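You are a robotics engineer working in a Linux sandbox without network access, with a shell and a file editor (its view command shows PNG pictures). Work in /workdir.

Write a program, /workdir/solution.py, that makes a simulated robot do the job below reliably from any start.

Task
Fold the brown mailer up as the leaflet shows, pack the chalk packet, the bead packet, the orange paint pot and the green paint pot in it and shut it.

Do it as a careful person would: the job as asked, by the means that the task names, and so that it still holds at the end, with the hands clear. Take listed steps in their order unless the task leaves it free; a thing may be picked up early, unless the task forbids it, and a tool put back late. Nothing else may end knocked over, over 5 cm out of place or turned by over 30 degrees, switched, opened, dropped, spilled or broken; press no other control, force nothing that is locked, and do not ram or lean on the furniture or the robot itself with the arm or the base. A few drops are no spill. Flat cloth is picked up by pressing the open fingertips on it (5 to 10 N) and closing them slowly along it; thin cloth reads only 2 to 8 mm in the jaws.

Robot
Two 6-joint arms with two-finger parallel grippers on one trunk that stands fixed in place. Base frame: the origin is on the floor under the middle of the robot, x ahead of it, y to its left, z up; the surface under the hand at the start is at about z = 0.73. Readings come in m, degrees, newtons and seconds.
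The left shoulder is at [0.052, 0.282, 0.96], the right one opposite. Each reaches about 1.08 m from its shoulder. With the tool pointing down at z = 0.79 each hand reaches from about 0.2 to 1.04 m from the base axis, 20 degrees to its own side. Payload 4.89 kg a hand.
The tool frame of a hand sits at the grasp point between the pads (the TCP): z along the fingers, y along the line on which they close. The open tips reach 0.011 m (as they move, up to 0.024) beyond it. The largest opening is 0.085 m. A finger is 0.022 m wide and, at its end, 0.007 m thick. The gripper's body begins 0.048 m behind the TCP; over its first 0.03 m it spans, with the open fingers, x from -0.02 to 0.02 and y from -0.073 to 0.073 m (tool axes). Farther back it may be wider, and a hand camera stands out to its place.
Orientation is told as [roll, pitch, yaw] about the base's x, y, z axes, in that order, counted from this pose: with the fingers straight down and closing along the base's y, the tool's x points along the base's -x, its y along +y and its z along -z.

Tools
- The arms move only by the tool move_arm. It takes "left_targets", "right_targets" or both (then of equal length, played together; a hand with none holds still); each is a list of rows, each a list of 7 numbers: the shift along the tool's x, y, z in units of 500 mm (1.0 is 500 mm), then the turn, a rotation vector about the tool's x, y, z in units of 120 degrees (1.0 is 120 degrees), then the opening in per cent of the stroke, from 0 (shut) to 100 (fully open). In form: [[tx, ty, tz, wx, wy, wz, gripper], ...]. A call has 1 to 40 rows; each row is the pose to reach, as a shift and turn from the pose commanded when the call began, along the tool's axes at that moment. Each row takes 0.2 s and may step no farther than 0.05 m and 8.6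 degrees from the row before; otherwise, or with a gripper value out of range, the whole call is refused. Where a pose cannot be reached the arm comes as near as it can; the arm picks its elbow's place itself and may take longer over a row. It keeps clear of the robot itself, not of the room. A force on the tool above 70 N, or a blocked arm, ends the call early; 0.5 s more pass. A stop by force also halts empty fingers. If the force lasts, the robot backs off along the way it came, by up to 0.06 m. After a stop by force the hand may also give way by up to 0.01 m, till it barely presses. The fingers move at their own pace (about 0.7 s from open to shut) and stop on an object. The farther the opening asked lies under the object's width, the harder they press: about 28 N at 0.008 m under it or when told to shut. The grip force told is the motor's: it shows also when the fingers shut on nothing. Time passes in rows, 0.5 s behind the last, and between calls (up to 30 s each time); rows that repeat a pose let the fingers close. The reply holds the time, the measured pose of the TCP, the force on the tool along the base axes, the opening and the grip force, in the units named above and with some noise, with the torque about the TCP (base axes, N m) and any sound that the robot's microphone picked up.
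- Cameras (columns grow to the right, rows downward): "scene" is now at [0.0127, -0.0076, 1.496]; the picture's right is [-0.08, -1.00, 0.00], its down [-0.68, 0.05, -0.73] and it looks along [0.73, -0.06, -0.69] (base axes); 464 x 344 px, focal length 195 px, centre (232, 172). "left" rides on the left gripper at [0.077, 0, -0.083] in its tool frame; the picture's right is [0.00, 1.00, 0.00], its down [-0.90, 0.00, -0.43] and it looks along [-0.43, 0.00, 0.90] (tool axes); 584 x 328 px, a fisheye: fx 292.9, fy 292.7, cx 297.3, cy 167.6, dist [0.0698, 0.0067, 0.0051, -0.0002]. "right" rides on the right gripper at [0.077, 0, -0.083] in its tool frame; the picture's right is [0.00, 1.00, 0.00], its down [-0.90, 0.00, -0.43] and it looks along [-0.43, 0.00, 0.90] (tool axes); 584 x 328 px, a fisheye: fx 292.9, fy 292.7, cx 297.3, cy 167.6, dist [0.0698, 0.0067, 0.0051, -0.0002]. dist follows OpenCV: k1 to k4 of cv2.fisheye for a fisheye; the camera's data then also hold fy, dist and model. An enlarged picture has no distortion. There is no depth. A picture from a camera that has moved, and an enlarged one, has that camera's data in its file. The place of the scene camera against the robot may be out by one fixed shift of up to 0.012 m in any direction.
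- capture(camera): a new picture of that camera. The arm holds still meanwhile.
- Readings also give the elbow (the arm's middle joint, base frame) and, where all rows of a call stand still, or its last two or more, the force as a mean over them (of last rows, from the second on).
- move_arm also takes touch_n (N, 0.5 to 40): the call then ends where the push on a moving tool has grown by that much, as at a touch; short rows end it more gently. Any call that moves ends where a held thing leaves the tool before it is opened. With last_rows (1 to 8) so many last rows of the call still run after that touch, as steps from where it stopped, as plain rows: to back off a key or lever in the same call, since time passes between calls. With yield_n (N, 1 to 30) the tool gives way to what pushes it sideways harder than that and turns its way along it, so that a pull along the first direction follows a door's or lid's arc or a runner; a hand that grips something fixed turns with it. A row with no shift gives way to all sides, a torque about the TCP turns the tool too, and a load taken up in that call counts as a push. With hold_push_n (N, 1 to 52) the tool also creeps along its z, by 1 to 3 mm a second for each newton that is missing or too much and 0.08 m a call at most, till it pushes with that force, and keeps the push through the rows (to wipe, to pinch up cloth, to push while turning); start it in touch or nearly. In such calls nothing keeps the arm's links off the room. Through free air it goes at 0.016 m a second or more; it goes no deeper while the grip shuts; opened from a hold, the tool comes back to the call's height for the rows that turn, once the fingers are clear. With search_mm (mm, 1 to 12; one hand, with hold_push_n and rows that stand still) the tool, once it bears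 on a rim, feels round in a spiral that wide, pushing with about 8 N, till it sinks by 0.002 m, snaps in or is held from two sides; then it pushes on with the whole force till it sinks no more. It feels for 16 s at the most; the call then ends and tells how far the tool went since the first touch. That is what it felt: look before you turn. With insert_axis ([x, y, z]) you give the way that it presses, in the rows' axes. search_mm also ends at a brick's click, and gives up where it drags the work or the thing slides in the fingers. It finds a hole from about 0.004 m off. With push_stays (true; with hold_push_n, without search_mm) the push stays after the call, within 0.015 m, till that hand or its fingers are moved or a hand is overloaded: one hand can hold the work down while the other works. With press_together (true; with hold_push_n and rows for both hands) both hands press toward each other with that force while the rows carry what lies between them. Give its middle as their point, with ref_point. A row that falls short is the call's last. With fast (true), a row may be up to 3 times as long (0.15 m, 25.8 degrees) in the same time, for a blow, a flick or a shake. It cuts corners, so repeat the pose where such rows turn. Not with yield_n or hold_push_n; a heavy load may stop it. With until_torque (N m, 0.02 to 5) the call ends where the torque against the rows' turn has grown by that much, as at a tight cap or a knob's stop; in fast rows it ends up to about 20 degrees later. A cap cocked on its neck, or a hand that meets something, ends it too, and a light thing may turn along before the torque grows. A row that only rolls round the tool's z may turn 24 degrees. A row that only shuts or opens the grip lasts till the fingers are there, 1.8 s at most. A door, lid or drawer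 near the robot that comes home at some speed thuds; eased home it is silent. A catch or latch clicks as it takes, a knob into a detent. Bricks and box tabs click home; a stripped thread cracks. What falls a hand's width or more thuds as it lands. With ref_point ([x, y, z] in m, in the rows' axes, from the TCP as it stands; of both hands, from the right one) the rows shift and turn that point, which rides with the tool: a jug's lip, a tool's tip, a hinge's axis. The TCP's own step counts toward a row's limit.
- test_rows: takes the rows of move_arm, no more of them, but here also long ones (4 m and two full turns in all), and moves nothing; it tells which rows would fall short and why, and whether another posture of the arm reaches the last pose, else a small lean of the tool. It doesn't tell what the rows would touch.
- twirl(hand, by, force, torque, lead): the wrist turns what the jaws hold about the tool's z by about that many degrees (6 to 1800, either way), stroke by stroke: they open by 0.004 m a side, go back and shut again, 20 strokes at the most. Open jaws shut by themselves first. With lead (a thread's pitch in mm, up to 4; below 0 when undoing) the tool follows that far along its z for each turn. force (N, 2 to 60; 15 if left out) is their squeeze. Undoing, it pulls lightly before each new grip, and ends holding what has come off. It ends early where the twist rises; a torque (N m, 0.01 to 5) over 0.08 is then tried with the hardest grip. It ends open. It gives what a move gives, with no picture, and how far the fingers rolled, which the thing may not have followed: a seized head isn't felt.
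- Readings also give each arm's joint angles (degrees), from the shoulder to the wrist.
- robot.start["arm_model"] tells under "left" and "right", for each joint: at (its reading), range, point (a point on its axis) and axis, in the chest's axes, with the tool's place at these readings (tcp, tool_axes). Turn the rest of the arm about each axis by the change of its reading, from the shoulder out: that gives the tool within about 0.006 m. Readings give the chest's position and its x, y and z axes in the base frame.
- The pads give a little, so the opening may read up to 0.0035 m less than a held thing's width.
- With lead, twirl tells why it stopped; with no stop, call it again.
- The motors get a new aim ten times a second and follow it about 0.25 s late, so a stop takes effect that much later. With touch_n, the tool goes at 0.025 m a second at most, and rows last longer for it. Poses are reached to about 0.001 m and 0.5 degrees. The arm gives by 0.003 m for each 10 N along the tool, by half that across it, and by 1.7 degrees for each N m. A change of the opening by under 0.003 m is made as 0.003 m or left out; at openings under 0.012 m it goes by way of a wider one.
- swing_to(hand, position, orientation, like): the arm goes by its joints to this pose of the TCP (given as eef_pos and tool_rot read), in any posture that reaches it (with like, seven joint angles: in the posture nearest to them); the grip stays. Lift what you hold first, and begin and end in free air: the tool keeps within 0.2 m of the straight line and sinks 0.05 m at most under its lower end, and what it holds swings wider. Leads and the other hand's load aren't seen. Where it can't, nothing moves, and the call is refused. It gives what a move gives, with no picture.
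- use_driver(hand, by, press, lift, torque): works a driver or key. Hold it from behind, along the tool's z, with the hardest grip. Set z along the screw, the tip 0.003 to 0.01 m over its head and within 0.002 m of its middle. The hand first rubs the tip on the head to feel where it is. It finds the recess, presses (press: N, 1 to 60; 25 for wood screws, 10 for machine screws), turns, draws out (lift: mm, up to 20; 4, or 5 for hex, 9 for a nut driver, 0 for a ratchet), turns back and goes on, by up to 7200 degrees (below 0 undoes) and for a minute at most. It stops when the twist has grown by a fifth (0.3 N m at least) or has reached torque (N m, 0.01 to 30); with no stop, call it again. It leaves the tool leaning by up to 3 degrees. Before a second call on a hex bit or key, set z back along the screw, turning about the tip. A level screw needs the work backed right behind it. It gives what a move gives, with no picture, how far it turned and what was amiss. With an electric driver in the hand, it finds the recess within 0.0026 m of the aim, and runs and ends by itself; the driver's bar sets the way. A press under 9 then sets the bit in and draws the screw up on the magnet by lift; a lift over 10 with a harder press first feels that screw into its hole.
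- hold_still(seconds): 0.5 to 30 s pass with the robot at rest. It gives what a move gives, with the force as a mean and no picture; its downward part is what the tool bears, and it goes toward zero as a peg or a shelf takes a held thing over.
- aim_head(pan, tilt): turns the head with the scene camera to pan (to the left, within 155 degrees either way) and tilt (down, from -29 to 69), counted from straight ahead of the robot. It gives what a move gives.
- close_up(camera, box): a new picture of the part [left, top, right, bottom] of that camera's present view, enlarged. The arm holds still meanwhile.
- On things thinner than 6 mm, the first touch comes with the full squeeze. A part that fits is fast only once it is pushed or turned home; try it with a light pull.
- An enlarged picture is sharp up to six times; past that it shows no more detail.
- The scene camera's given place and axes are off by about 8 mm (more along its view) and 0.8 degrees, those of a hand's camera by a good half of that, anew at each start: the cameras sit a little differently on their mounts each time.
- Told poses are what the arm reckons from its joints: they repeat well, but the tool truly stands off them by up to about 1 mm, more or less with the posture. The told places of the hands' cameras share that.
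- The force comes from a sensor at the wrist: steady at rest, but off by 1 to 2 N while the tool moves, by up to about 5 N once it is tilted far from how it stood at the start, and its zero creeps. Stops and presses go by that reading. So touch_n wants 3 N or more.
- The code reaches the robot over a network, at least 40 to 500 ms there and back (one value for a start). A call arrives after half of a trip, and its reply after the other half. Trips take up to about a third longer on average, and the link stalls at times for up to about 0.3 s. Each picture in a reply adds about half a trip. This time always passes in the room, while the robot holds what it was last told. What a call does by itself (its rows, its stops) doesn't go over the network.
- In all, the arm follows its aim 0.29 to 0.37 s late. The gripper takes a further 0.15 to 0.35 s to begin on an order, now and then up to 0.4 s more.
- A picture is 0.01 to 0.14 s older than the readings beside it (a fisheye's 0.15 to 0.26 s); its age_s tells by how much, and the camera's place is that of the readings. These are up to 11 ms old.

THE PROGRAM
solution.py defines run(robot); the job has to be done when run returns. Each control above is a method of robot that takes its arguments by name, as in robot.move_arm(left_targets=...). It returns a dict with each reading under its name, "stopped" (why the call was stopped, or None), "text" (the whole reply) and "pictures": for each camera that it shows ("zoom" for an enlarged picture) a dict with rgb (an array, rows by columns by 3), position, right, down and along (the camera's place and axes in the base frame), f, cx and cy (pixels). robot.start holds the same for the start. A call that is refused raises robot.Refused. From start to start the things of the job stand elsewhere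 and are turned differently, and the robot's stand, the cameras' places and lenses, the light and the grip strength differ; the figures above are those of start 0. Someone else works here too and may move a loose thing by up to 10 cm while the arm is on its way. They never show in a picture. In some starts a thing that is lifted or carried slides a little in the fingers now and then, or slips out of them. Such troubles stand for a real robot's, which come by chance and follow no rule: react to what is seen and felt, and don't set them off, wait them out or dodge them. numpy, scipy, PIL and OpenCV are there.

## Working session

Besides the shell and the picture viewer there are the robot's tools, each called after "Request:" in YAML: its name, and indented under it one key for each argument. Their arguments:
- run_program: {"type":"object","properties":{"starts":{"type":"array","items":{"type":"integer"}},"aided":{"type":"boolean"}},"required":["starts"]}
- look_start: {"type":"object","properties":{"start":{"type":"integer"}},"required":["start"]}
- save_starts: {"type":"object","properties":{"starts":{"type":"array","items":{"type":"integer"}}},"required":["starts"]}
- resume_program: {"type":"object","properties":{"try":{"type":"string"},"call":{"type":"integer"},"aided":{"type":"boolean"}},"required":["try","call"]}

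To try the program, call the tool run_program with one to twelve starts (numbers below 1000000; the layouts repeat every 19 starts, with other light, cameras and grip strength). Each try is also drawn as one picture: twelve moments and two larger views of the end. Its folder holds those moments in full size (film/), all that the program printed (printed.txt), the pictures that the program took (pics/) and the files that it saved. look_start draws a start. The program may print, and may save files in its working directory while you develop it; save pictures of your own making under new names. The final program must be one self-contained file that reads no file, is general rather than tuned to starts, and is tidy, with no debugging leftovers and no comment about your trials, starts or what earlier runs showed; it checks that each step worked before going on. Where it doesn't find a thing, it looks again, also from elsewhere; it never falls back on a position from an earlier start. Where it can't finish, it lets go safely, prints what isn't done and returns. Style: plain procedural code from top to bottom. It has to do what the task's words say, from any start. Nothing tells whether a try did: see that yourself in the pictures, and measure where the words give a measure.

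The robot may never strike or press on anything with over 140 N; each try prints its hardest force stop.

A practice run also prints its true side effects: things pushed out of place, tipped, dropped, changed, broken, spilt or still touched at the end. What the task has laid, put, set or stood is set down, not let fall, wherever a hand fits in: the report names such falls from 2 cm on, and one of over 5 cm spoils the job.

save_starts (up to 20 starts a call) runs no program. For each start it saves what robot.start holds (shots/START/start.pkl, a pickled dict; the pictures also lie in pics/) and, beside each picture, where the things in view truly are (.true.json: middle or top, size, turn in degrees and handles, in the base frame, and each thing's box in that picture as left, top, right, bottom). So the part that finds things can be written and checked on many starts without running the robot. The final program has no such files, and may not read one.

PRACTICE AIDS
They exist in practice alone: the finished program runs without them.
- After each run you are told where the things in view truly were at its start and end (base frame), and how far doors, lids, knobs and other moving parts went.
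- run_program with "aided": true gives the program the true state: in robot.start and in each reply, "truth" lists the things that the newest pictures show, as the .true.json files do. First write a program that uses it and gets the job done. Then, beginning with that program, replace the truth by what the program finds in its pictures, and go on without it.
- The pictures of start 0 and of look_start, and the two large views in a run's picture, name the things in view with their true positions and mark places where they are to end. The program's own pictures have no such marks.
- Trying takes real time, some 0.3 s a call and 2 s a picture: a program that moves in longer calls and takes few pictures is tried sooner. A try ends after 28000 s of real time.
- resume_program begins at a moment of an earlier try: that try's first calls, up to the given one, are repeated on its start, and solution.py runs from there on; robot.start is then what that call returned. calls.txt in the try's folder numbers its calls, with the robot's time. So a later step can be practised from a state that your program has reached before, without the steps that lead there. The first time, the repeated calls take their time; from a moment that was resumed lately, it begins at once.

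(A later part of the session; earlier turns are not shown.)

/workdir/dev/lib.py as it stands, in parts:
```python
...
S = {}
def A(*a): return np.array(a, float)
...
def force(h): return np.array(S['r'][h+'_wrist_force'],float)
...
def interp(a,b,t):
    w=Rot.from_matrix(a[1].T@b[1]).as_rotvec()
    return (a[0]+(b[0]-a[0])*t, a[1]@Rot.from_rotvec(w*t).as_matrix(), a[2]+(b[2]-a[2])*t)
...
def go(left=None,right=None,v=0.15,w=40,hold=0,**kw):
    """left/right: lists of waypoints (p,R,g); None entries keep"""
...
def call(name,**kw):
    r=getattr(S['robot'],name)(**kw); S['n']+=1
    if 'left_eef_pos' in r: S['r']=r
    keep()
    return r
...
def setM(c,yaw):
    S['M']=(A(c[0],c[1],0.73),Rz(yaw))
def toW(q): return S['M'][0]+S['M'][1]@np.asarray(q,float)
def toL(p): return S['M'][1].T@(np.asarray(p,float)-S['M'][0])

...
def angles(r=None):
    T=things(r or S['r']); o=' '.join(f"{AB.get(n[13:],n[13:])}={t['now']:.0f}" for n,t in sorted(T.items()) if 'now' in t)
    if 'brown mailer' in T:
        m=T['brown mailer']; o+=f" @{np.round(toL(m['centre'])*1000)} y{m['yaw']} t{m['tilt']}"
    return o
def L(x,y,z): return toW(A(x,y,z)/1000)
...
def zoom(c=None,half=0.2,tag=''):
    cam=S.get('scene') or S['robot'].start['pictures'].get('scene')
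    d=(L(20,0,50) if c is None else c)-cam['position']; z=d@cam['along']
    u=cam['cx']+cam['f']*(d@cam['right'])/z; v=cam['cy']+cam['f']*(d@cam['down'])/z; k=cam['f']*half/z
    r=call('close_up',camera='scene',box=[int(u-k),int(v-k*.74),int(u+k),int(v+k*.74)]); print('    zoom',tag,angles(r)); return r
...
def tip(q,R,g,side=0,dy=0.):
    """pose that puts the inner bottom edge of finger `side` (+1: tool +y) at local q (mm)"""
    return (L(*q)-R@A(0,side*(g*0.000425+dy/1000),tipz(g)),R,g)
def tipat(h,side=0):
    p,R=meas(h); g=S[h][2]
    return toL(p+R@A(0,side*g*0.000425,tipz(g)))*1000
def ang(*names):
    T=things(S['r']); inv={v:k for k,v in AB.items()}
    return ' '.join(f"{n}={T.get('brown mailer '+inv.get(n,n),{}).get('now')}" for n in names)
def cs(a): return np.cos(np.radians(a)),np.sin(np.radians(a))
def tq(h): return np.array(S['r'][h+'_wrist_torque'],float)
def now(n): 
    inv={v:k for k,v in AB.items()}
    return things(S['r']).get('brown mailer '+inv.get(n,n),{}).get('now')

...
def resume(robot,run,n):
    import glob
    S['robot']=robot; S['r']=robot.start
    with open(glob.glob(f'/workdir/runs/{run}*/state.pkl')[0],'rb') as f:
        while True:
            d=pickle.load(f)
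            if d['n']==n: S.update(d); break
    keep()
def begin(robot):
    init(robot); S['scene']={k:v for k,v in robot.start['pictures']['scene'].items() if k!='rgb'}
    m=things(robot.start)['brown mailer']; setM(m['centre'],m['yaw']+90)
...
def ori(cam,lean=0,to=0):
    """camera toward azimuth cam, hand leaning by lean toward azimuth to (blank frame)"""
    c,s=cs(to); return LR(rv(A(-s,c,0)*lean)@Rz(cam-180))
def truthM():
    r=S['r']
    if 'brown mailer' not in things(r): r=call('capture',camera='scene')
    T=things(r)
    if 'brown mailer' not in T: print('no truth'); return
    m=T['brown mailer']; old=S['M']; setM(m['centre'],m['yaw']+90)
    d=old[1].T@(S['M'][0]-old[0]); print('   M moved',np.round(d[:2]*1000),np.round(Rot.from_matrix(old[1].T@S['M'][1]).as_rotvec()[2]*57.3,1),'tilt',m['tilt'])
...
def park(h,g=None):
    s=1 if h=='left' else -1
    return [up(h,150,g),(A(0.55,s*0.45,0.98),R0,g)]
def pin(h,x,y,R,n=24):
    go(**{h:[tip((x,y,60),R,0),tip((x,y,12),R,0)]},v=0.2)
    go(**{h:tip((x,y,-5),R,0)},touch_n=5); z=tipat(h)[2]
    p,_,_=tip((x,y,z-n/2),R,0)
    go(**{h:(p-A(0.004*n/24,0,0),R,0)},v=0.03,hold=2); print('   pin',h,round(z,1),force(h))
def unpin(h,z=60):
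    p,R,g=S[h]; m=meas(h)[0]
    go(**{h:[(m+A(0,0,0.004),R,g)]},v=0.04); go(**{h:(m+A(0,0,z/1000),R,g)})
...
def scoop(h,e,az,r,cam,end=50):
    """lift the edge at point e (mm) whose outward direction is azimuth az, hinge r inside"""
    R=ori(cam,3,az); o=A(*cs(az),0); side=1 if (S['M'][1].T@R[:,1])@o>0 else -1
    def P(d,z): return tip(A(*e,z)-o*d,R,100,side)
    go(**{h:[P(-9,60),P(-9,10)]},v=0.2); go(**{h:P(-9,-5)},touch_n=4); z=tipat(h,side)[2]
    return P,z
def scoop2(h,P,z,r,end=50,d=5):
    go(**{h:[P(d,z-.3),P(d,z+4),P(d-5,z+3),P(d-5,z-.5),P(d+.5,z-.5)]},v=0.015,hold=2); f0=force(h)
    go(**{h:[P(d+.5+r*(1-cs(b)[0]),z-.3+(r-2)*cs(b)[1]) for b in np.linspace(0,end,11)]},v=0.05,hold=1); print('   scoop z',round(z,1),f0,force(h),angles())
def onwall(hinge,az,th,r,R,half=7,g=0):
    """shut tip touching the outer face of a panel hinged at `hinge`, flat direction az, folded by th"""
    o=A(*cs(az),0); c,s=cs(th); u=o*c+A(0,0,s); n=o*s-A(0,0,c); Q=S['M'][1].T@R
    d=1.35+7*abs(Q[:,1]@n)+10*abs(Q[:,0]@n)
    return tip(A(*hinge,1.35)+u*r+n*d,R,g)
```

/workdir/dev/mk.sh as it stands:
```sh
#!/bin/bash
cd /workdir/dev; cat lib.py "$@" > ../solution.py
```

Request:
run_program:
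  starts: [17]
  aided: true

```text
start 17: the program ran to its end; ended at 74 s after 40 calls; force stops 0; side effects: none; picture: runs/018_start17/film.png
truly, at the start (base frame, m): brown mailer middle [0.696, 0.162, 0.731], turned -93.0 degrees; chalk packet middle [0.723, -0.224, 0.744], turned 45.0 degrees; brown mailer inside top [0.7, 0.162, 0.733], turned -93.0 degrees; bead packet middle [0.774, -0.173, 0.745], turned 45.0 degrees; orange paint pot middle [0.799, -0.299, 0.746], turned 45.0 degrees; green paint pot middle [0.85, -0.249, 0.746], turned 45.0 degrees; brown mailer front wall middle [0.605, 0.167, 0.731], turned to 0.0 degrees (shut 90.0, open 0.0); brown mailer left front ear middle [0.613, 0.281, 0.731], turned to -0.0 degrees (shut 90.0, open 0.0); brown mailer right front ear middle [0.599, 0.054, 0.731], turned to -0.0 degrees (shut 90.0, open 0.0); brown mailer left outer wall middle [0.704, 0.285, 0.731], turned to -0.0 degrees (shut 90.0, open 0.0); brown mailer left wall top middle [0.706, 0.321, 0.731], turned to 0.0 degrees (shut 90.0, open 0.0); brown mailer right outer wall middle [0.689, 0.039, 0.731], turned to -0.0 degrees (shut 90.0, open 0.0); brown mailer left inner wall middle [0.708, 0.356, 0.731], turned to 0.0 degrees (shut 90.0, open 0.0); brown mailer back wall middle [0.788, 0.156, 0.731], turned to -0.0 degrees (shut 90.0, open 0.0); brown mailer right wall top middle [0.687, 0.003, 0.731], turned to 0.0 degrees (shut 90.0, open 0.0); brown mailer left back ear middle [0.793, 0.27, 0.731], turned to 0.0 degrees (shut 90.0, open 0.0)
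truly, at the end (base frame, m): brown mailer middle [0.69, 0.141, 0.732], turned -62.0 degrees; chalk packet middle [0.724, -0.225, 0.744], turned 45.0 degrees; brown mailer inside top [0.693, 0.143, 0.733], turned -62.0 degrees; bead packet middle [0.776, -0.174, 0.745], turned 45.0 degrees; orange paint pot middle [0.799, -0.301, 0.746], turned 45.0 degrees; green paint pot middle [0.851, -0.25, 0.746], turned 45.0 degrees; brown mailer left outer wall middle [0.632, 0.25, 0.731], turned to -0.0 degrees (shut 90.0, open 0.0); brown mailer left wall top middle [0.615, 0.282, 0.732], turned to 0.1 degrees (shut 90.0, open 0.0); brown mailer left back ear middle [0.716, 0.284, 0.732], turned to 0.4 degrees (shut 90.0, open 0.0); brown mailer left inner wall middle [0.598, 0.313, 0.732], turned to 0.1 degrees (shut 90.0, open 0.0); brown mailer back wall middle [0.771, 0.184, 0.731], turned to 0.0 degrees (shut 90.0, open 0.0); brown mailer left front ear middle [0.557, 0.199, 0.732], turned to 0.1 degrees (shut 90.0, open 0.0); brown mailer front wall middle [0.609, 0.098, 0.732], turned to 0.1 degrees (shut 90.0, open 0.0); brown mailer left lid wing middle [0.801, 0.318, 0.732], turned to 0.2 degrees (shut 90.0, open 0.0); brown mailer lid middle [0.85, 0.227, 0.732], turned to 0.0 degrees (shut 90.0, open 0.0); brown mailer right outer wall middle [0.748, 0.032, 0.731], turned to -0.0 degrees (shut 90.0, open 0.0)
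truly, parts that move: brown mailer front wall turns from 90 (shut) to 0 (open) degrees: 0 at the start, 0 to 0.2 on the way, 0.1 at the end; brown mailer left front ear turns from 90 (shut) to 0 (open) degrees: -0 at the start, -0 to 0.1 on the way, 0.1 at the end; brown mailer right front ear turns from 90 (shut) to 0 (open) degrees: -0 at the start, -0 to -0 on the way, 0 at the end; brown mailer left outer wall turns from 90 (shut) to 0 (open) degrees: -0 at the start, -0 to 0.3 on the way, -0 at the end; brown mailer left wall top turns from 90 (shut) to 0 (open) degrees: 0 at the start, -0.1 to 0.3 on the way, 0.1 at the end; brown mailer right outer wall turns from 90 (shut) to 0 (open) degrees: -0 at the start, -0 to -0 on the way, -0 at the end; brown mailer left inner wall turns from 90 (shut) to 0 (open) degrees: 0 at the start, 0 to 0.1 on the way, 0.1 at the end; brown mailer back wall turns from 90 (shut) to 0 (open) degrees: -0 at the start, -0 to -0 on the way, 0 at the end
drag (0, 0) 3 100 (0, 80, 0) [-1.6  0.5  6.4] [ 0.9 -3.3  7.5] [-0.09  0.25  0.06]
   M moved [ -1. -30.] -4.0 tilt 0
drag (0, 0) 8 100 (0, -40, 0) [-5.7  1.4 17.2] [-0.6  4.8 11.3] [0.08 0.03 0.  ]
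   !!STOP stopped in row 1 (left hand): the held thing left the tool; the commanded pose is now the measured one
   M moved [5. 8.] 1.0 tilt 0
drag (0, 0) 4 0 (0, -40, 0) [-2.   0.9  8.9] [0.7 4.1 7.5] [-0.06  0.06 -0.02]
   M moved [-0. 20.] 1.0 tilt 0
drag (0, 0) 3 100 (np.float64(0.0), np.float64(-1.4695761589768237e-14), np.float64(30.0)) [-0.8  1.4  5.9] [-2.3 -3.   9.3] [-0.07 -0.03 -0.02]
   M moved [-1. -6.] -14.0 tilt 0
drag (0, 90) 3 100 (np.float64(0.0), np.float64(-1.4695761589768237e-14), np.float64(30.0)) [-1.8  0.3  7.8] [-1.4 -2.9  9.9] [-0.33  0.18  0.01]
   M moved [-3. -4.] -8.0 tilt 0
drag (0, 159) 3 100 (0, 0, 15) [-1.   1.2  7.2] [2.4 1.1 6.3] [ 0.16 -0.14 -0.02]
   M moved [-4.  0.] -7.0 tilt 0
drag (0, 195) 3 100 (0, 0, 15) [-1.3  0.7  7. ] [2.6 1.4 6.2] [ 0.19 -0.18 -0.06]
   M moved [-6.  1.] -7.0 tilt 0
drag (0, 90) 3 100 (np.float64(0.0), np.float64(-5.878304635907295e-15), np.float64(-30.0)) [-1.3  0.3  7. ] [-3.1 -1.8  8.9] [-0.29  0.15  0.04]
   M moved [-6.  2.] 9.0 tilt 0
```

```bash
cd /workdir/dev
cat >> lib.py <<'E'
def yawM(): return np.degrees(np.arctan2(S['M'][1][1,0],S['M'][1][0,0]))
def carry(h,way,lift=2,v=0.08):
    """held flap: move blank frame through way=[(c,yaw)]"""
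    p,R,g=S[h]; q=toL(p); Q=S['M'][1].T@R; W=[(p+A(0,0,lift/1000),R,g)]
    for c,y in way:
        setM(c,y); W.append((toW(q)+A(0,0,lift/1000),S['M'][1]@Q,g))
    W.append((toW(q),S['M'][1]@Q,g))
    go(**{h:W},v=v,w=25,hold=2); print('   carried',force(h),tq(h),S['r'][h+'_gripper_width'])
def width(h): return S['r'][h+'_gripper_width']*1000
E
cat > e4.py <<'E'
def run(robot):
    begin(robot)
    go(left=tip((10,-5,60),ori(90,30,90),0))
    P,z=scoop('right',(-124.3,-35),180,65,-90)
    pin('left',10,-5,ori(90,30,90))
    scoop2('right',P,z,65,48)
    if now('F')<10: return
    R=ori(-90)
    go(right=[tip((-59,-35,44),R,g) for g in (100,80,60,40,20)]+[tip((-59,-35,38),R,10),tip((-59,-35,38),R,0)],v=0.01,hold=4); print('grip',width('right'),force('right'),tq('right'),angles())
    unpin('left'); go(left=park('left'),v=0.25); print(force('right'),tq('right'),angles())
    carry('right',[((0.68,0.19),45),((0.68,0.17),90)]); truthM()
    R=ori(-90)
    go(right=[tip((-59,-35,38),R,10),tip((-75,-35,38),R,80),tip((-75,-35,100),R,80)],v=0.05); truthM(); print(angles(),S['n'])
    R=ori(90,25,180); H=(-59,35)
    go(right=[tip((-150,35,100),ori(180),0),tip((-150,35,100),R,0),tip((-130,35,30),R,0)],v=0.2)
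    pin('left',25,35,ori(0,40,0),16)
    def on(b): return onwall(H,180,b,np.interp(b,[20,70],[58,50]),R)
    go(right=[on(b) for b in range(40,91,10)],v=0.08); print(ang('F'),force('right'))
    for a,t in ((128,0),(128,20),(145,0),(155,0),(165,0),(175,0)):
        r=go(right=[on(b) for b in np.linspace(85,a,8)],v=0.06,hold=3); print(a,ang('F','lfe','rfe'),force('right'),tipat('right'),force('left'),S['n'])
        if r['stopped']: break
        if t: call('hold_still',seconds=t); print('  held',ang('F'),force('right'))
        f=force('right')
        go(right=[on(b) for b in np.linspace(a,60,8)],v=0.08,hold=3); print('   free',angles(),S['n'])
        if np.linalg.norm(f)>28: break
    zoom(L(0,0,30),0.2)
E
sed -i 's/carry(.right.,\[((0.68,0.19),45),((0.68,0.17),90)\])/carry("right",[((0.68,0.19),45),((0.68,0.17),75)])/' e4.py; ./mk.sh e4.py
```

```text
(no output)
```

```bash
cd /workdir/dev; sed -i 's/((0.68,0.17),75)/((0.68,0.17),90)/' e4.py; ./mk.sh e4.py
```

```text
(no output)
```

Request:
run_program:
  starts: [17]
  aided: true

```text
start 17: the program ran to its end; ended at 114 s after 33 calls; force stops 0; side effects: kit is still touched; picture: runs/019_start17/film.png
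truly, at the start (base frame, m): brown mailer middle [0.696, 0.162, 0.731], turned -93.0 degrees; chalk packet middle [0.723, -0.224, 0.744], turned 45.0 degrees; brown mailer inside top [0.7, 0.162, 0.733], turned -93.0 degrees; bead packet middle [0.774, -0.173, 0.745], turned 45.0 degrees; orange paint pot middle [0.799, -0.299, 0.746], turned 45.0 degrees; green paint pot middle [0.85, -0.249, 0.746], turned 45.0 degrees; brown mailer front wall middle [0.605, 0.167, 0.731], turned to 0.0 degrees (shut 90.0, open 0.0); brown mailer left front ear middle [0.613, 0.281, 0.731], turned to -0.0 degrees (shut 90.0, open 0.0); brown mailer right front ear middle [0.599, 0.054, 0.731], turned to -0.0 degrees (shut 90.0, open 0.0); brown mailer left outer wall middle [0.704, 0.285, 0.731], turned to -0.0 degrees (shut 90.0, open 0.0); brown mailer left wall top middle [0.706, 0.321, 0.731], turned to 0.0 degrees (shut 90.0, open 0.0); brown mailer right outer wall middle [0.689, 0.039, 0.731], turned to -0.0 degrees (shut 90.0, open 0.0); brown mailer left inner wall middle [0.708, 0.356, 0.731], turned to 0.0 degrees (shut 90.0, open 0.0); brown mailer back wall middle [0.788, 0.156, 0.731], turned to -0.0 degrees (shut 90.0, open 0.0); brown mailer right wall top middle [0.687, 0.003, 0.731], turned to 0.0 degrees (shut 90.0, open 0.0); brown mailer left back ear middle [0.793, 0.27, 0.731], turned to 0.0 degrees (shut 90.0, open 0.0)
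truly, at the end (base frame, m): brown mailer middle [0.68, 0.192, 0.731], turned 0.0 degrees; chalk packet middle [0.723, -0.224, 0.744], turned 45.0 degrees; brown mailer inside top [0.68, 0.196, 0.733], turned 0.0 degrees; bead packet middle [0.774, -0.173, 0.745], turned 45.0 degrees; orange paint pot middle [0.799, -0.299, 0.746], turned 45.0 degrees; green paint pot middle [0.85, -0.249, 0.746], turned 45.0 degrees; brown mailer front wall middle [0.68, 0.134, 0.764], turned to 91.9 degrees (shut 90.0, open 0.0); brown mailer back wall middle [0.68, 0.284, 0.731], turned to 0.0 degrees (shut 90.0, open 0.0); brown mailer left front ear middle [0.572, 0.118, 0.763], turned to -38.0 degrees (shut 90.0, open 0.0); brown mailer left back ear middle [0.566, 0.282, 0.732], turned to 0.1 degrees (shut 90.0, open 0.0); brown mailer left outer wall middle [0.557, 0.192, 0.732], turned to 0.0 degrees (shut 90.0, open 0.0); brown mailer left wall top middle [0.521, 0.192, 0.732], turned to -0.1 degrees (shut 90.0, open 0.0); brown mailer lid middle [0.68, 0.373, 0.732], turned to -0.0 degrees (shut 90.0, open 0.0); brown mailer right front ear middle [0.789, 0.118, 0.763], turned to -38.0 degrees (shut 90.0, open 0.0); brown mailer right back ear middle [0.794, 0.282, 0.732], turned to 0.2 degrees (shut 90.0, open 0.0); brown mailer left lid wing middle [0.576, 0.374, 0.732], turned to 0.1 degrees (shut 90.0, open 0.0)
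truly, parts that move: brown mailer front wall turns from 90 (shut) to 0 (open) degrees: 0 at the start, 0 to 160.9 on the way, 91.9 at the end; brown mailer left front ear turns from 90 (shut) to 0 (open) degrees: -0 at the start, -76.8 to -0 on the way, -38 at the end; brown mailer right front ear turns from 90 (shut) to 0 (open) degrees: -0 at the start, -76.8 to -0 on the way, -38 at the end; brown mailer left outer wall turns from 90 (shut) to 0 (open) degrees: -0 at the start, -0 to 0.6 on the way, 0 at the end; brown mailer left wall top turns from 90 (shut) to 0 (open) degrees: 0 at the start, -0.1 to 0 on the way, -0.1 at the end; brown mailer right outer wall turns from 90 (shut) to 0 (open) degrees: -0 at the start, -0 to 0.5 on the way, 0 at the end; brown mailer left inner wall turns from 90 (shut) to 0 (open) degrees: 0 at the start, -0.1 to 0 on the way, -0.1 at the end; brown mailer back wall turns from 90 (shut) to 0 (open) degrees: -0 at the start, -0 to 0.1 on the way, 0 at the end
   pin left 7.7 [ 4.6  0.1 22.5]
   scoop z -0.0 [-8.7  1.   1.5] [-8.  -2.   2.7] B=0 F=49 lbe=0 lfe=0 LO=0 LT=-0 rbe=0 rfe=0 RO=0 RT=-0 @[1. 0. 1.] y-93.0 t0
grip 3.3 [5.2 1.3 1.9] [-0.1  -0.57  0.02] B=0 F=88 lbe=0 lfe=0 LO=1 LT=-0 rbe=0 rfe=0 RO=0 RT=-0 @[3. 0. 1.] y-93.0 t0
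[-0.7 -1.4  4.4] [ 0.17 -0.26  0.01] B=-0 F=90 lfe=0 LO=0 LT=-0 rbe=0 rfe=0 RI=-0 RO=0 RT=-0 @[0. 0. 1.] y-93.0 t0
   carried [-1.6 -1.3  6.3] [0.12 0.03 0.  ] 0.0029
   M moved [1. 0.] 0.0 tilt 0
   M moved [20.  0.] 0.0 tilt 0
B=-0 F=51 lfe=0 LO=0 LT=-0 rbe=0 rfe=0 RI=-0 RO=0 RT=-0 @[0. 0. 2.] y0.0 t0 14
   pin left 9.4 [ 1.7  0.6 19.4]
F=90.3 [-0.8 -3.5 -2.2]
128 F=125.0 lfe=0.0 rfe=0.0 [-0.1 -4.   0.6] [-32.5333  35.1064  44.5135] [ 1.7  0.9 19.4] 20
   free B=0 F=66 lbe=0 lfe=0 lw=0 LO=0 LT=-0 Lid=-0 rbe=0 rfe=0 @[0. 0. 1.] y0.0 t0 21
128 F=125.1 lfe=0.0 rfe=0.0 [ 0.9 -3.3  1.1] [-32.8953  35.4064  44.1311] [ 1.5  0.8 19.4] 22
  held F=125.7 [ 0.  -3.   0.9]
   free B=0 F=74 lbe=0 lfe=0 lw=0 LO=0 LT=-0 Lid=-0 rbe=0 rfe=0 @[0. 0. 1.] y0.0 t0 24
145 F=140.9 lfe=-12.2 rfe=-12.2 [-1.7 -7.6  3.8] [-20.9332  35.362   34.3134] [ 1.3  1.2 19. ] 25
   free B=0 F=79 lbe=0 lfe=-1 lw=0 LO=0 LT=-0 Lid=-0 rbe=0 rfe=-1 @[0. 0. 1.] y0.0 t0 26
155 F=147.9 lfe=-29.3 rfe=-29.3 [ -4.1 -11.   10.8] [-17.0332  35.762   28.8134] [ 2.5  2.3 18.5] 27
   free B=0 F=83 lbe=0 lfe=-12 lw=0 LO=0 LT=-0 Lid=-0 rbe=0 rfe=-12 @[0. 0. 1.] y0.0 t0 28
165 F=156.9 lfe=-62.6 rfe=-62.6 [-2.7 -6.4  9.2] [-13.2951  35.424   21.7311] [ 2.9  1.8 19.5] 29
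   free B=0 F=88 lbe=0 lfe=-31 lw=0 LO=0 LT=-0 Lid=-0 rbe=0 rfe=-31 @[1. 0. 1.] y0.0 t0 30
175 F=160.9 lfe=-76.8 rfe=-76.8 [ -5.9 -11.5  17. ] [-12.1951  35.324   18.3311] [ 3.3  2.1 18.5] 31
   free B=0 F=92 lbe=0 lfe=-38 lw=0 LO=0 LT=-0 Lid=-0 rbe=0 rfe=-38 @[1. 0. 1.] y0.0 t0 32
    zoom  B=0 F=92 lbe=0 lfe=-38 lw=0 LO=0 LT=-0 Lid=-0 rbe=0 rfe=-38 @[1. 0. 1.] y0.0 t0
```

```bash
cd /workdir/dev
sed -n 15,24p ../runs/019_start17/calls.txt
cat > chain.py <<'E'
import numpy as np
def Mof(t): return t if t<15 else .4*t+9
def inv(m): return m if m<15 else (m-9)/.4
def shape(s,tb,mx,Ls=(65.3,112.7,60.5),W=(176,160,150)):
    a=[tb]+[x-Mof(x) for x in mx[1:]]
    for it in range(50):
        ps=np.cumsum(a); P=[np.zeros(2)]
        for l,p in zip(Ls,ps): P.append(P[-1]+l*np.array([np.cos(np.radians(p)),np.sin(np.radians(p))]))
        i=int(np.searchsorted(np.cumsum(Ls),s)); u=(P[i+1]-P[i])/Ls[i]; c=P[i]+u*(s-sum(Ls[:i]))
        d=[(c-P[k])@u for k in range(i+1)]; F=Mof(tb)*W[0]/d[0]
        for k in range(1,3):
            m=F*d[k]/W[k] if k<=i else 0
            t=inv(m) if m>Mof(mx[k]) else mx[k]-Mof(mx[k])+m
            a[k]=.5*a[k]+.5*t
    return a,c,np.array([u[1],-u[0]])
if __name__=='__main__':
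    mx=[0,0,45]
    for s,tb in [(220,2),(220,10),(220,20),(220,30),(220,42),(170,48),(120,55),(80,62),(50,70)]:
        a,c,n=shape(s,tb,mx); mx=[max(x,y) for x,y in zip(mx,a)]
        print(s,np.round(a),np.round(c+[59,1.35]),np.round(c+n*11+[59,1.35]))
E
python3 chain.py
cat > e5.py <<'E'
def run(robot):
    resume(robot,'019',19)
    R=ori(90,25,180); H=(-59,35)
    def on(b): return onwall(H,180,b,np.interp(b,[20,70],[58,50]),R)
    go(right=[on(b) for b in np.linspace(95,144,8)],v=0.06,hold=3); print(ang('F','lfe'),force('right'))
    call('hold_still',seconds=30)
    go(right=[on(b) for b in np.linspace(144,65,8)]+[tip((-110,35,110),R,0)],v=0.08,hold=3); print('   free',angles(),S['n'])
    unpin('left')
    go(left=[tip((150,0,100),ori(45,20,0),0),tip((300,0,60),ori(90,3,0),100)],right=[tip((-110,0,110),ori(135,20,180),0),tip((-45,0,100),ori(180,20,180),0)],v=0.2)
    P,z=scoop('left',(297.5,0),0,60,90)
    pin('right',-15,0,ori(180,20,180))
    scoop2('left',P,z,60,55)
    go(left=[P(35,70)],v=0.05,hold=1); print(force('left'),angles())
    R=ori(0,40,0)
    go(left=[P(-15,80),tip((340,0,90),ori(45,20,0),0),tip((325,0,60),R,0),tip((315,0,14),R,0)],v=0.15); print('free',angles(),S['n']); zoom(L(100,0,60),0.3)
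    for q in [(290,14),(283,55),(262,100),(222,150),(185,178),(143,193),(142,150),(116,107),(100,68),(87,44)]:
        go(left=tip((q[0],0,q[1]),R,0),v=0.1); print(q,ang('B','Lid'),force('left'))
    def on(b): return onwall((59,0),0,b,48,R)
    for a in (100,120,135,144):
        r=go(left=[on(a-10),on(a)],v=0.06,hold=2); print(a,angles(),force('left'),force('right'))
    zoom(L(0,0,60),0.25)
    call('hold_still',seconds=30)
    go(left=[on(b) for b in np.linspace(144,65,8)]+[tip((200,0,60),R,0)],v=0.08,hold=3); print('   free',angles(),S['n'])
    zoom(L(0,0,60),0.25)
E
./mk.sh e5.py
```

```text
15 45.4 s move_arm
16 49.2 s move_arm
17 50.5 s move_arm
18 52.0 s move_arm
19 54.3 s move_arm
20 57.3 s move_arm
21 60.3 s move_arm
22 63.5 s move_arm
23 84.2 s hold_still
24 87.2 s move_arm
220 [ 2.  2. 18.] [276.  26.] [280.  16.]
220 [10.  8. 20.] [263.  73.] [270.  65.]
220 [20. 14. 22.] [238. 121.] [247. 115.]
220 [30. 21. 23.] [197. 162.] [208. 160.]
220 [42. 36. 25.] [122. 196.] [133. 199.]
170 [48. 33. 18.] [120. 153.] [130. 151.]
120 [55. 29. 18.] [102. 109.] [113. 108.]
80 [62. 20. 18.] [92. 74.] [103.  72.]
50 [70. 12. 18.] [76. 48.] [86. 45.]
```

Request:
resume_program:
  try: "019_start17"
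  call: 19
  aided: true

```text
start 17: the program ran to its end; ended at 175 s after 34 calls; force stops 0; side effects: kit is still touched; picture: runs/020_start17/film.png
truly, at the start (base frame, m): brown mailer middle [0.696, 0.162, 0.731], turned -93.0 degrees; chalk packet middle [0.723, -0.224, 0.744], turned 45.0 degrees; brown mailer inside top [0.7, 0.162, 0.733], turned -93.0 degrees; bead packet middle [0.774, -0.173, 0.745], turned 45.0 degrees; orange paint pot middle [0.799, -0.299, 0.746], turned 45.0 degrees; green paint pot middle [0.85, -0.249, 0.746], turned 45.0 degrees; brown mailer front wall middle [0.605, 0.167, 0.731], turned to 0.0 degrees (shut 90.0, open 0.0); brown mailer left front ear middle [0.613, 0.281, 0.731], turned to -0.0 degrees (shut 90.0, open 0.0); brown mailer right front ear middle [0.599, 0.054, 0.731], turned to -0.0 degrees (shut 90.0, open 0.0); brown mailer left outer wall middle [0.704, 0.285, 0.731], turned to -0.0 degrees (shut 90.0, open 0.0); brown mailer left wall top middle [0.706, 0.321, 0.731], turned to 0.0 degrees (shut 90.0, open 0.0); brown mailer right outer wall middle [0.689, 0.039, 0.731], turned to -0.0 degrees (shut 90.0, open 0.0); brown mailer left inner wall middle [0.708, 0.356, 0.731], turned to 0.0 degrees (shut 90.0, open 0.0); brown mailer back wall middle [0.788, 0.156, 0.731], turned to -0.0 degrees (shut 90.0, open 0.0); brown mailer right wall top middle [0.687, 0.003, 0.731], turned to 0.0 degrees (shut 90.0, open 0.0); brown mailer left back ear middle [0.793, 0.27, 0.731], turned to 0.0 degrees (shut 90.0, open 0.0)
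truly, at the end (base frame, m): brown mailer middle [0.678, 0.19, 0.731], turned 0.0 degrees; chalk packet middle [0.723, -0.224, 0.744], turned 45.0 degrees; brown mailer inside top [0.679, 0.194, 0.733], turned 0.0 degrees; bead packet middle [0.774, -0.173, 0.745], turned 45.0 degrees; orange paint pot middle [0.799, -0.299, 0.746], turned 45.0 degrees; green paint pot middle [0.85, -0.249, 0.746], turned 45.0 degrees; brown mailer front wall middle [0.678, 0.127, 0.763], turned to 83.1 degrees (shut 90.0, open 0.0); brown mailer tuck flap middle [0.68, 0.442, 0.788], turned to 45.7 degrees (shut 90.0, open 0.0); brown mailer lid middle [0.68, 0.369, 0.755], turned to -2.3 degrees (shut 90.0, open 0.0); brown mailer back wall middle [0.679, 0.281, 0.738], turned to 12.0 degrees (shut 90.0, open 0.0); brown mailer left front ear middle [0.564, 0.127, 0.762], turned to -0.7 degrees (shut 90.0, open 0.0); brown mailer right front ear middle [0.792, 0.126, 0.762], turned to -0.7 degrees (shut 90.0, open 0.0); brown mailer left lid wing middle [0.576, 0.37, 0.755], turned to 0.1 degrees (shut 90.0, open 0.0); brown mailer right lid wing middle [0.783, 0.369, 0.755], turned to 0.1 degrees (shut 90.0, open 0.0); brown mailer left outer wall middle [0.555, 0.191, 0.732], turned to 0.2 degrees (shut 90.0, open 0.0); brown mailer right outer wall middle [0.802, 0.189, 0.732], turned to 0.0 degrees (shut 90.0, open 0.0)
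truly, parts that move: brown mailer front wall turns from 90 (shut) to 0 (open) degrees: 0 at the start, 0 to 139.9 on the way, 83.1 at the end; brown mailer left front ear turns from 90 (shut) to 0 (open) degrees: -0 at the start, -10.4 to -0 on the way, -0.7 at the end; brown mailer right front ear turns from 90 (shut) to 0 (open) degrees: -0 at the start, -10.4 to -0 on the way, -0.7 at the end; brown mailer left outer wall turns from 90 (shut) to 0 (open) degrees: -0 at the start, -0 to 0.6 on the way, 0.2 at the end; brown mailer left wall top turns from 90 (shut) to 0 (open) degrees: 0 at the start, -0.1 to 0 on the way, -0.1 at the end; brown mailer right outer wall turns from 90 (shut) to 0 (open) degrees: -0 at the start, -0 to 0.5 on the way, 0 at the end; brown mailer left inner wall turns from 90 (shut) to 0 (open) degrees: 0 at the start, -0.1 to 0 on the way, -0.1 at the end; brown mailer back wall turns from 90 (shut) to 0 (open) degrees: -0 at the start, -0 to 47.9 on the way, 12 at the end
F=139.6 lfe=-9.5 [-2.1 -8.   3. ]
   free B=0 F=83 lbe=0 lfe=-1 lw=0 LO=0 LT=-0 Lid=-0 rbe=0 RO=0 @[0. 0. 1.] y0.0 t0 22
   pin right 6.5 [ 4.8 -0.6 20.2]
   scoop z 0.0 [-0.6 12.6 -1.1] [-0.3  6.   0.7] B=-0 F=83 lfe=-1 lw=0 LO=0 Lid=1 rfe=-1 rw=0 RO=0 tuck flap=57 @[-3.  1.  1.] y0.0 t0
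[-0.9  3.   0.2] B=3 F=83 lfe=-1 lw=0 LO=0 Lid=6 rfe=-1 rw=0 RO=0 tuck flap=54 @[-3.  1.  1.] y0.0 t0
free B=-0 F=83 lbe=0 lfe=-1 LO=0 LT=-0 Lid=0 rfe=-1 RO=0 tuck flap=27 @[-3.  1.  1.] y0.0 t0 34
    zoom  B=-0 F=83 lbe=0 lfe=-1 LO=0 LT=-0 Lid=0 rfe=-1 RO=0 tuck flap=27 @[-3.  1.  1.] y0.0 t0
(290, 14) B=0.4 Lid=0.9 [ 1.   1.1 -0.9]
(283, 55) B=6.4 Lid=5.5 [ 0.4  0.4 -1.5]
(262, 100) B=13.7 Lid=11.0 [ 0.7  1.4 -1.9]
(222, 150) B=27.0 Lid=13.5 [ 0.5  1.3 -0.7]
(185, 178) B=38.0 Lid=14.1 [ 0.5  2.1 -1.3]
(143, 193) B=47.9 Lid=14.8 [1.1 2.3 1.3]
(142, 150) B=38.3 Lid=14.6 [0.9 3.8 3.7]
(116, 107) B=13.5 Lid=-0.4 [ 1.1 -0.2 -0.7]
(100, 68) B=13.5 Lid=-0.4 [ 1.1  0.2 -0.7]
(87, 44) B=13.3 Lid=-0.9 [ 1.   0.  -0.7]
100 B=13 F=83 lbe=0 lfe=-1 LO=0 Lid=-1 rbe=0 rfe=-1 rw=0 RO=0 @[-2.  1.  1.] y0.0 t0 [ 1.   1.  -0.3] [-0.2 -6.9 21.8]
120 B=13 F=83 lbe=0 lfe=-1 LO=0 LT=-0 Lid=-1 rbe=0 rfe=-1 RO=0 @[-2.  1.  1.] y0.0 t0 [ 0.6  0.1 -0.5] [ 0.  -6.7 21.5]
135 B=13 F=83 lbe=0 lfe=-1 LO=0 LT=-0 Lid=-1 rbe=0 rfe=-1 RO=0 @[-2.  1.  1.] y0.0 t0 [ 0.3  0.3 -0.6] [ 0.  -6.2 21.8]
144 B=13 F=83 lbe=0 lfe=-1 LO=0 LT=-0 Lid=-1 rbe=0 rfe=-1 RO=0 @[-2.  1.  1.] y0.0 t0 [ 1.1  0.1 -0.4] [-0.1 -6.6 21.6]
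    zoom  B=13 F=83 lbe=0 lfe=-1 LO=0 LT=-0 Lid=-1 rbe=0 rfe=-1 RO=0 @[-2.  1.  1.] y0.0 t0
   free B=12 F=83 lfe=-1 lw=0 LO=0 Lid=-2 rfe=-1 rw=0 RO=0 tuck flap=46 @[-1.  2.  1.] y0.0 t0 52
    zoom  B=12 F=83 lfe=-1 lw=0 LO=0 Lid=-2 rfe=-1 rw=0 RO=0 tuck flap=46 @[-1.  2.  1.] y0.0 t0
```

```bash
cd /workdir/dev; cat > e5.py <<'E'
def run(robot):
    resume(robot,'020',34)
    R=ori(0,50,0)
    for q in [(315,22),(290,22),(272,50),(230,58),(190,58),(150,55),(120,48),(100,42)]:
        go(left=tip((q[0],0,q[1]),R,0),v=0.1); print(q,ang('B','Lid','tuck flap'),force('left'))
    R=ori(0,40,0)
    def on(b): return onwall((59,0),0,b,48,R)
    for a in (80,100,120,135,144):
        r=go(left=[on(a-10),on(a)],v=0.06,hold=2); print(a,angles(),force('left'),force('right'))
    zoom(L(0,0,60),0.25)
    call('hold_still',seconds=30)
    go(left=[on(b) for b in np.linspace(144,65,8)]+[tip((200,0,60),R,0)],v=0.08,hold=3); print('   free',angles(),S['n'])
    zoom(L(0,0,60),0.25)
E
./mk.sh e5.py; grep -n "" ../runs/020_start17/calls.txt | sed -n 30,37p
```

```text
30:30 105.5 s move_arm
31:31 109.3 s move_arm
32:32 112.5 s move_arm
33:33 114.1 s move_arm
34:34 118.5 s move_arm
35:35 118.7 s close_up
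36:36 119.9 s move_arm
37:37 121.3 s move_arm
```

Request:
resume_program:
  try: "020_start17"
  call: 34
  aided: true

```text
start 17: the program ran to its end; ended at 174 s after 17 calls; force stops 0; side effects: kit is still touched; picture: runs/021_start17/film.png
truly, at the start (base frame, m): brown mailer middle [0.696, 0.162, 0.731], turned -93.0 degrees; chalk packet middle [0.723, -0.224, 0.744], turned 45.0 degrees; brown mailer inside top [0.7, 0.162, 0.733], turned -93.0 degrees; bead packet middle [0.774, -0.173, 0.745], turned 45.0 degrees; orange paint pot middle [0.799, -0.299, 0.746], turned 45.0 degrees; green paint pot middle [0.85, -0.249, 0.746], turned 45.0 degrees; brown mailer front wall middle [0.605, 0.167, 0.731], turned to 0.0 degrees (shut 90.0, open 0.0); brown mailer left front ear middle [0.613, 0.281, 0.731], turned to -0.0 degrees (shut 90.0, open 0.0); brown mailer right front ear middle [0.599, 0.054, 0.731], turned to -0.0 degrees (shut 90.0, open 0.0); brown mailer left outer wall middle [0.704, 0.285, 0.731], turned to -0.0 degrees (shut 90.0, open 0.0); brown mailer left wall top middle [0.706, 0.321, 0.731], turned to 0.0 degrees (shut 90.0, open 0.0); brown mailer right outer wall middle [0.689, 0.039, 0.731], turned to -0.0 degrees (shut 90.0, open 0.0); brown mailer left inner wall middle [0.708, 0.356, 0.731], turned to 0.0 degrees (shut 90.0, open 0.0); brown mailer back wall middle [0.788, 0.156, 0.731], turned to -0.0 degrees (shut 90.0, open 0.0); brown mailer right wall top middle [0.687, 0.003, 0.731], turned to 0.0 degrees (shut 90.0, open 0.0); brown mailer left back ear middle [0.793, 0.27, 0.731], turned to 0.0 degrees (shut 90.0, open 0.0)
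truly, at the end (base frame, m): brown mailer middle [0.679, 0.19, 0.731], turned 0.0 degrees; brown mailer inside top [0.679, 0.194, 0.733], turned 0.0 degrees; brown mailer front wall middle [0.678, 0.127, 0.763], turned to 83.1 degrees (shut 90.0, open 0.0); brown mailer tuck flap middle [0.68, 0.44, 0.759], turned to 66.0 degrees (shut 90.0, open 0.0); brown mailer lid middle [0.68, 0.371, 0.732], turned to 0.4 degrees (shut 90.0, open 0.0); brown mailer back wall middle [0.679, 0.282, 0.731], turned to -0.0 degrees (shut 90.0, open 0.0); brown mailer left front ear middle [0.564, 0.128, 0.762], turned to -0.7 degrees (shut 90.0, open 0.0); brown mailer right front ear middle [0.792, 0.126, 0.762], turned to -0.7 degrees (shut 90.0, open 0.0); brown mailer left outer wall middle [0.555, 0.191, 0.732], turned to 0.2 degrees (shut 90.0, open 0.0); brown mailer right outer wall middle [0.802, 0.189, 0.732], turned to 0.0 degrees (shut 90.0, open 0.0); brown mailer right lid wing middle [0.783, 0.371, 0.732], turned to 0.2 degrees (shut 90.0, open 0.0); brown mailer left lid wing middle [0.576, 0.373, 0.732], turned to 0.2 degrees (shut 90.0, open 0.0); brown mailer left back ear middle [0.565, 0.281, 0.732], turned to 0.1 degrees (shut 90.0, open 0.0); brown mailer left wall top middle [0.519, 0.191, 0.732], turned to -0.1 degrees (shut 90.0, open 0.0); brown mailer right back ear middle [0.793, 0.279, 0.732], turned to 0.2 degrees (shut 90.0, open 0.0); brown mailer right wall top middle [0.838, 0.189, 0.732], turned to -0.0 degrees (shut 90.0, open 0.0)
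truly, parts that move: brown mailer front wall turns from 90 (shut) to 0 (open) degrees: 0 at the start, 0 to 139.9 on the way, 83.1 at the end; brown mailer left front ear turns from 90 (shut) to 0 (open) degrees: -0 at the start, -10.4 to -0 on the way, -0.7 at the end; brown mailer right front ear turns from 90 (shut) to 0 (open) degrees: -0 at the start, -10.4 to -0 on the way, -0.7 at the end; brown mailer left outer wall turns from 90 (shut) to 0 (open) degrees: -0 at the start, -0 to 0.3 on the way, 0.2 at the end; brown mailer left wall top turns from 90 (shut) to 0 (open) degrees: 0 at the start, -0.1 to 0 on the way, -0.1 at the end; brown mailer right outer wall turns from 90 (shut) to 0 (open) degrees: -0 at the start, -0 to -0 on the way, 0 at the end; brown mailer left inner wall turns from 90 (shut) to 0 (open) degrees: 0 at the start, -0.1 to 0 on the way, -0.1 at the end; brown mailer back wall turns from 90 (shut) to 0 (open) degrees: -0 at the start, -0 to 6 on the way, -0 at the end
(315, 22) B=-0.0 Lid=0.5 tuck flap=26.8 [ 0.9 -0.1 -1.1]
(290, 22) B=-0.0 Lid=-0.0 tuck flap=30.0 [0.1 7.5 2.9]
(272, 50) B=-0.0 Lid=2.4 tuck flap=53.1 [ 1.5  3.6 -0.6]
(230, 58) B=-0.0 Lid=0.7 tuck flap=99.0 [0.3 2.3 1.1]
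(190, 58) B=-0.0 Lid=4.6 tuck flap=131.2 [1.4 2.7 0.3]
(150, 55) B=0.0 Lid=-0.1 tuck flap=66.0 [ 1.   0.2 -0.7]
(120, 48) B=0.0 Lid=-0.0 tuck flap=72.0 [0.7 2.2 0. ]
(100, 42) B=0.0 Lid=-0.0 tuck flap=94.8 [1.1 0.8 0.5]
80 B=6 F=83 lbe=0 lfe=-1 LO=0 Lid=7 rbe=0 rfe=-1 rw=0 RO=0 tuck flap=107 @[-2.  1.  1.] y0.0 t0 [ 1.1  2.2 -0.9] [-0.4 -8.4 22. ]
100 B=-0 F=83 lbe=0 lfe=-1 LO=0 LT=-0 Lid=0 rbe=0 rfe=-1 rw=0 RO=0 @[-2.  1.  1.] y0.0 t0 [ 1.5  0.2 -0.2] [-0.5 -8.8 22.3]
120 B=-0 F=83 lbe=0 lfe=-1 LO=0 LT=-0 Lid=0 rbe=0 rfe=-1 RO=0 RT=-0 @[-2.  1.  1.] y0.0 t0 [ 0.4  1.  -0.7] [-0.5 -8.3 22.4]
135 B=-0 F=83 lbe=0 lfe=-1 LO=0 LT=-0 Lid=0 rbe=0 rfe=-1 RO=0 RT=-0 @[-2.  1.  1.] y0.0 t0 [ 0.5  0.9 -0.6] [-0.5 -7.9 22.3]
144 B=-0 F=83 lbe=0 lfe=-1 LO=0 LT=-0 Lid=0 rbe=0 rfe=-1 RO=0 RT=-0 @[-2.  1.  1.] y0.0 t0 [ 0.8  0.1 -0.6] [-0.9 -7.7 22.2]
    zoom  B=-0 F=83 lbe=0 lfe=-1 LO=0 LT=-0 Lid=0 rbe=0 rfe=-1 RO=0 RT=-0 @[-2.  1.  1.] y0.0 t0
   free B=-0 F=83 lbe=0 lfe=-1 lw=0 LO=0 Lid=0 rfe=-1 rw=0 RO=0 tuck flap=66 @[-1.  1.  1.] y0.0 t0 50
    zoom  B=-0 F=83 lbe=0 lfe=-1 lw=0 LO=0 Lid=0 rfe=-1 rw=0 RO=0 tuck flap=66 @[-1.  1.  1.] y0.0 t0
```

```bash
cd /workdir/dev; cat > e5.py <<'E'
def run(robot):
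    resume(robot,'020',32)
    R=ori(90); x=234
    go(left=[tip((x,0,46),R,g) for g in (100,80,60,40,20)]+[tip((x,0,38),R,10),tip((x,0,38),R,0)],v=0.015,hold=4); print('grip',width('left'),force('left'),ang('B','Lid','tuck flap'))
    def arc(b): c,s=cs(b); return tip((57+174*c,0,38+174*s),R,0)
    for b in (10,30,50,70,90,100):
        go(left=[arc(b-10),arc(b)],v=0.1); print(b,ang('B','Lid','tuck flap'),force('left'),width('left'))
    go(left=[arc(b) for b in (90,80,70,60,55)],v=0.1); p,_,_=S['left']
    q=toL(p)*1000
    go(left=[(p,R,70)],hold=2); go(left=[(L(q[0]+20,0,q[2]+60),R,70),(L(260,0,q[2]+60),R,0)],v=0.15); print('free',angles(),S['n']); zoom(L(100,0,60),0.3)
    R=ori(0,50,0)
    go(left=[tip((270,0,120),ori(45,25,0),0),tip((240,0,45),R,0)],v=0.2)
    for q in [(150,45),(120,45),(100,42)]:
        go(left=tip((q[0],0,q[1]),R,0),v=0.1); print(q,ang('B','Lid','tuck flap'),force('left'))
    R=ori(0,40,0)
    def on(b): return onwall((57,0),0,b,48,R)
    for a in (80,100,120,135,144):
        r=go(left=[on(a-10),on(a)],v=0.06,hold=2); print(a,angles(),force('left'),force('right'))
    zoom(L(0,0,60),0.25)
    call('hold_still',seconds=30)
    go(left=[on(b) for b in np.linspace(144,65,8)]+[tip((200,0,60),R,0)],v=0.08,hold=3); print('   free',angles(),S['n'])
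    zoom(L(0,0,60),0.25)
E
./mk.sh e5.py
```

```text
(no output)
```

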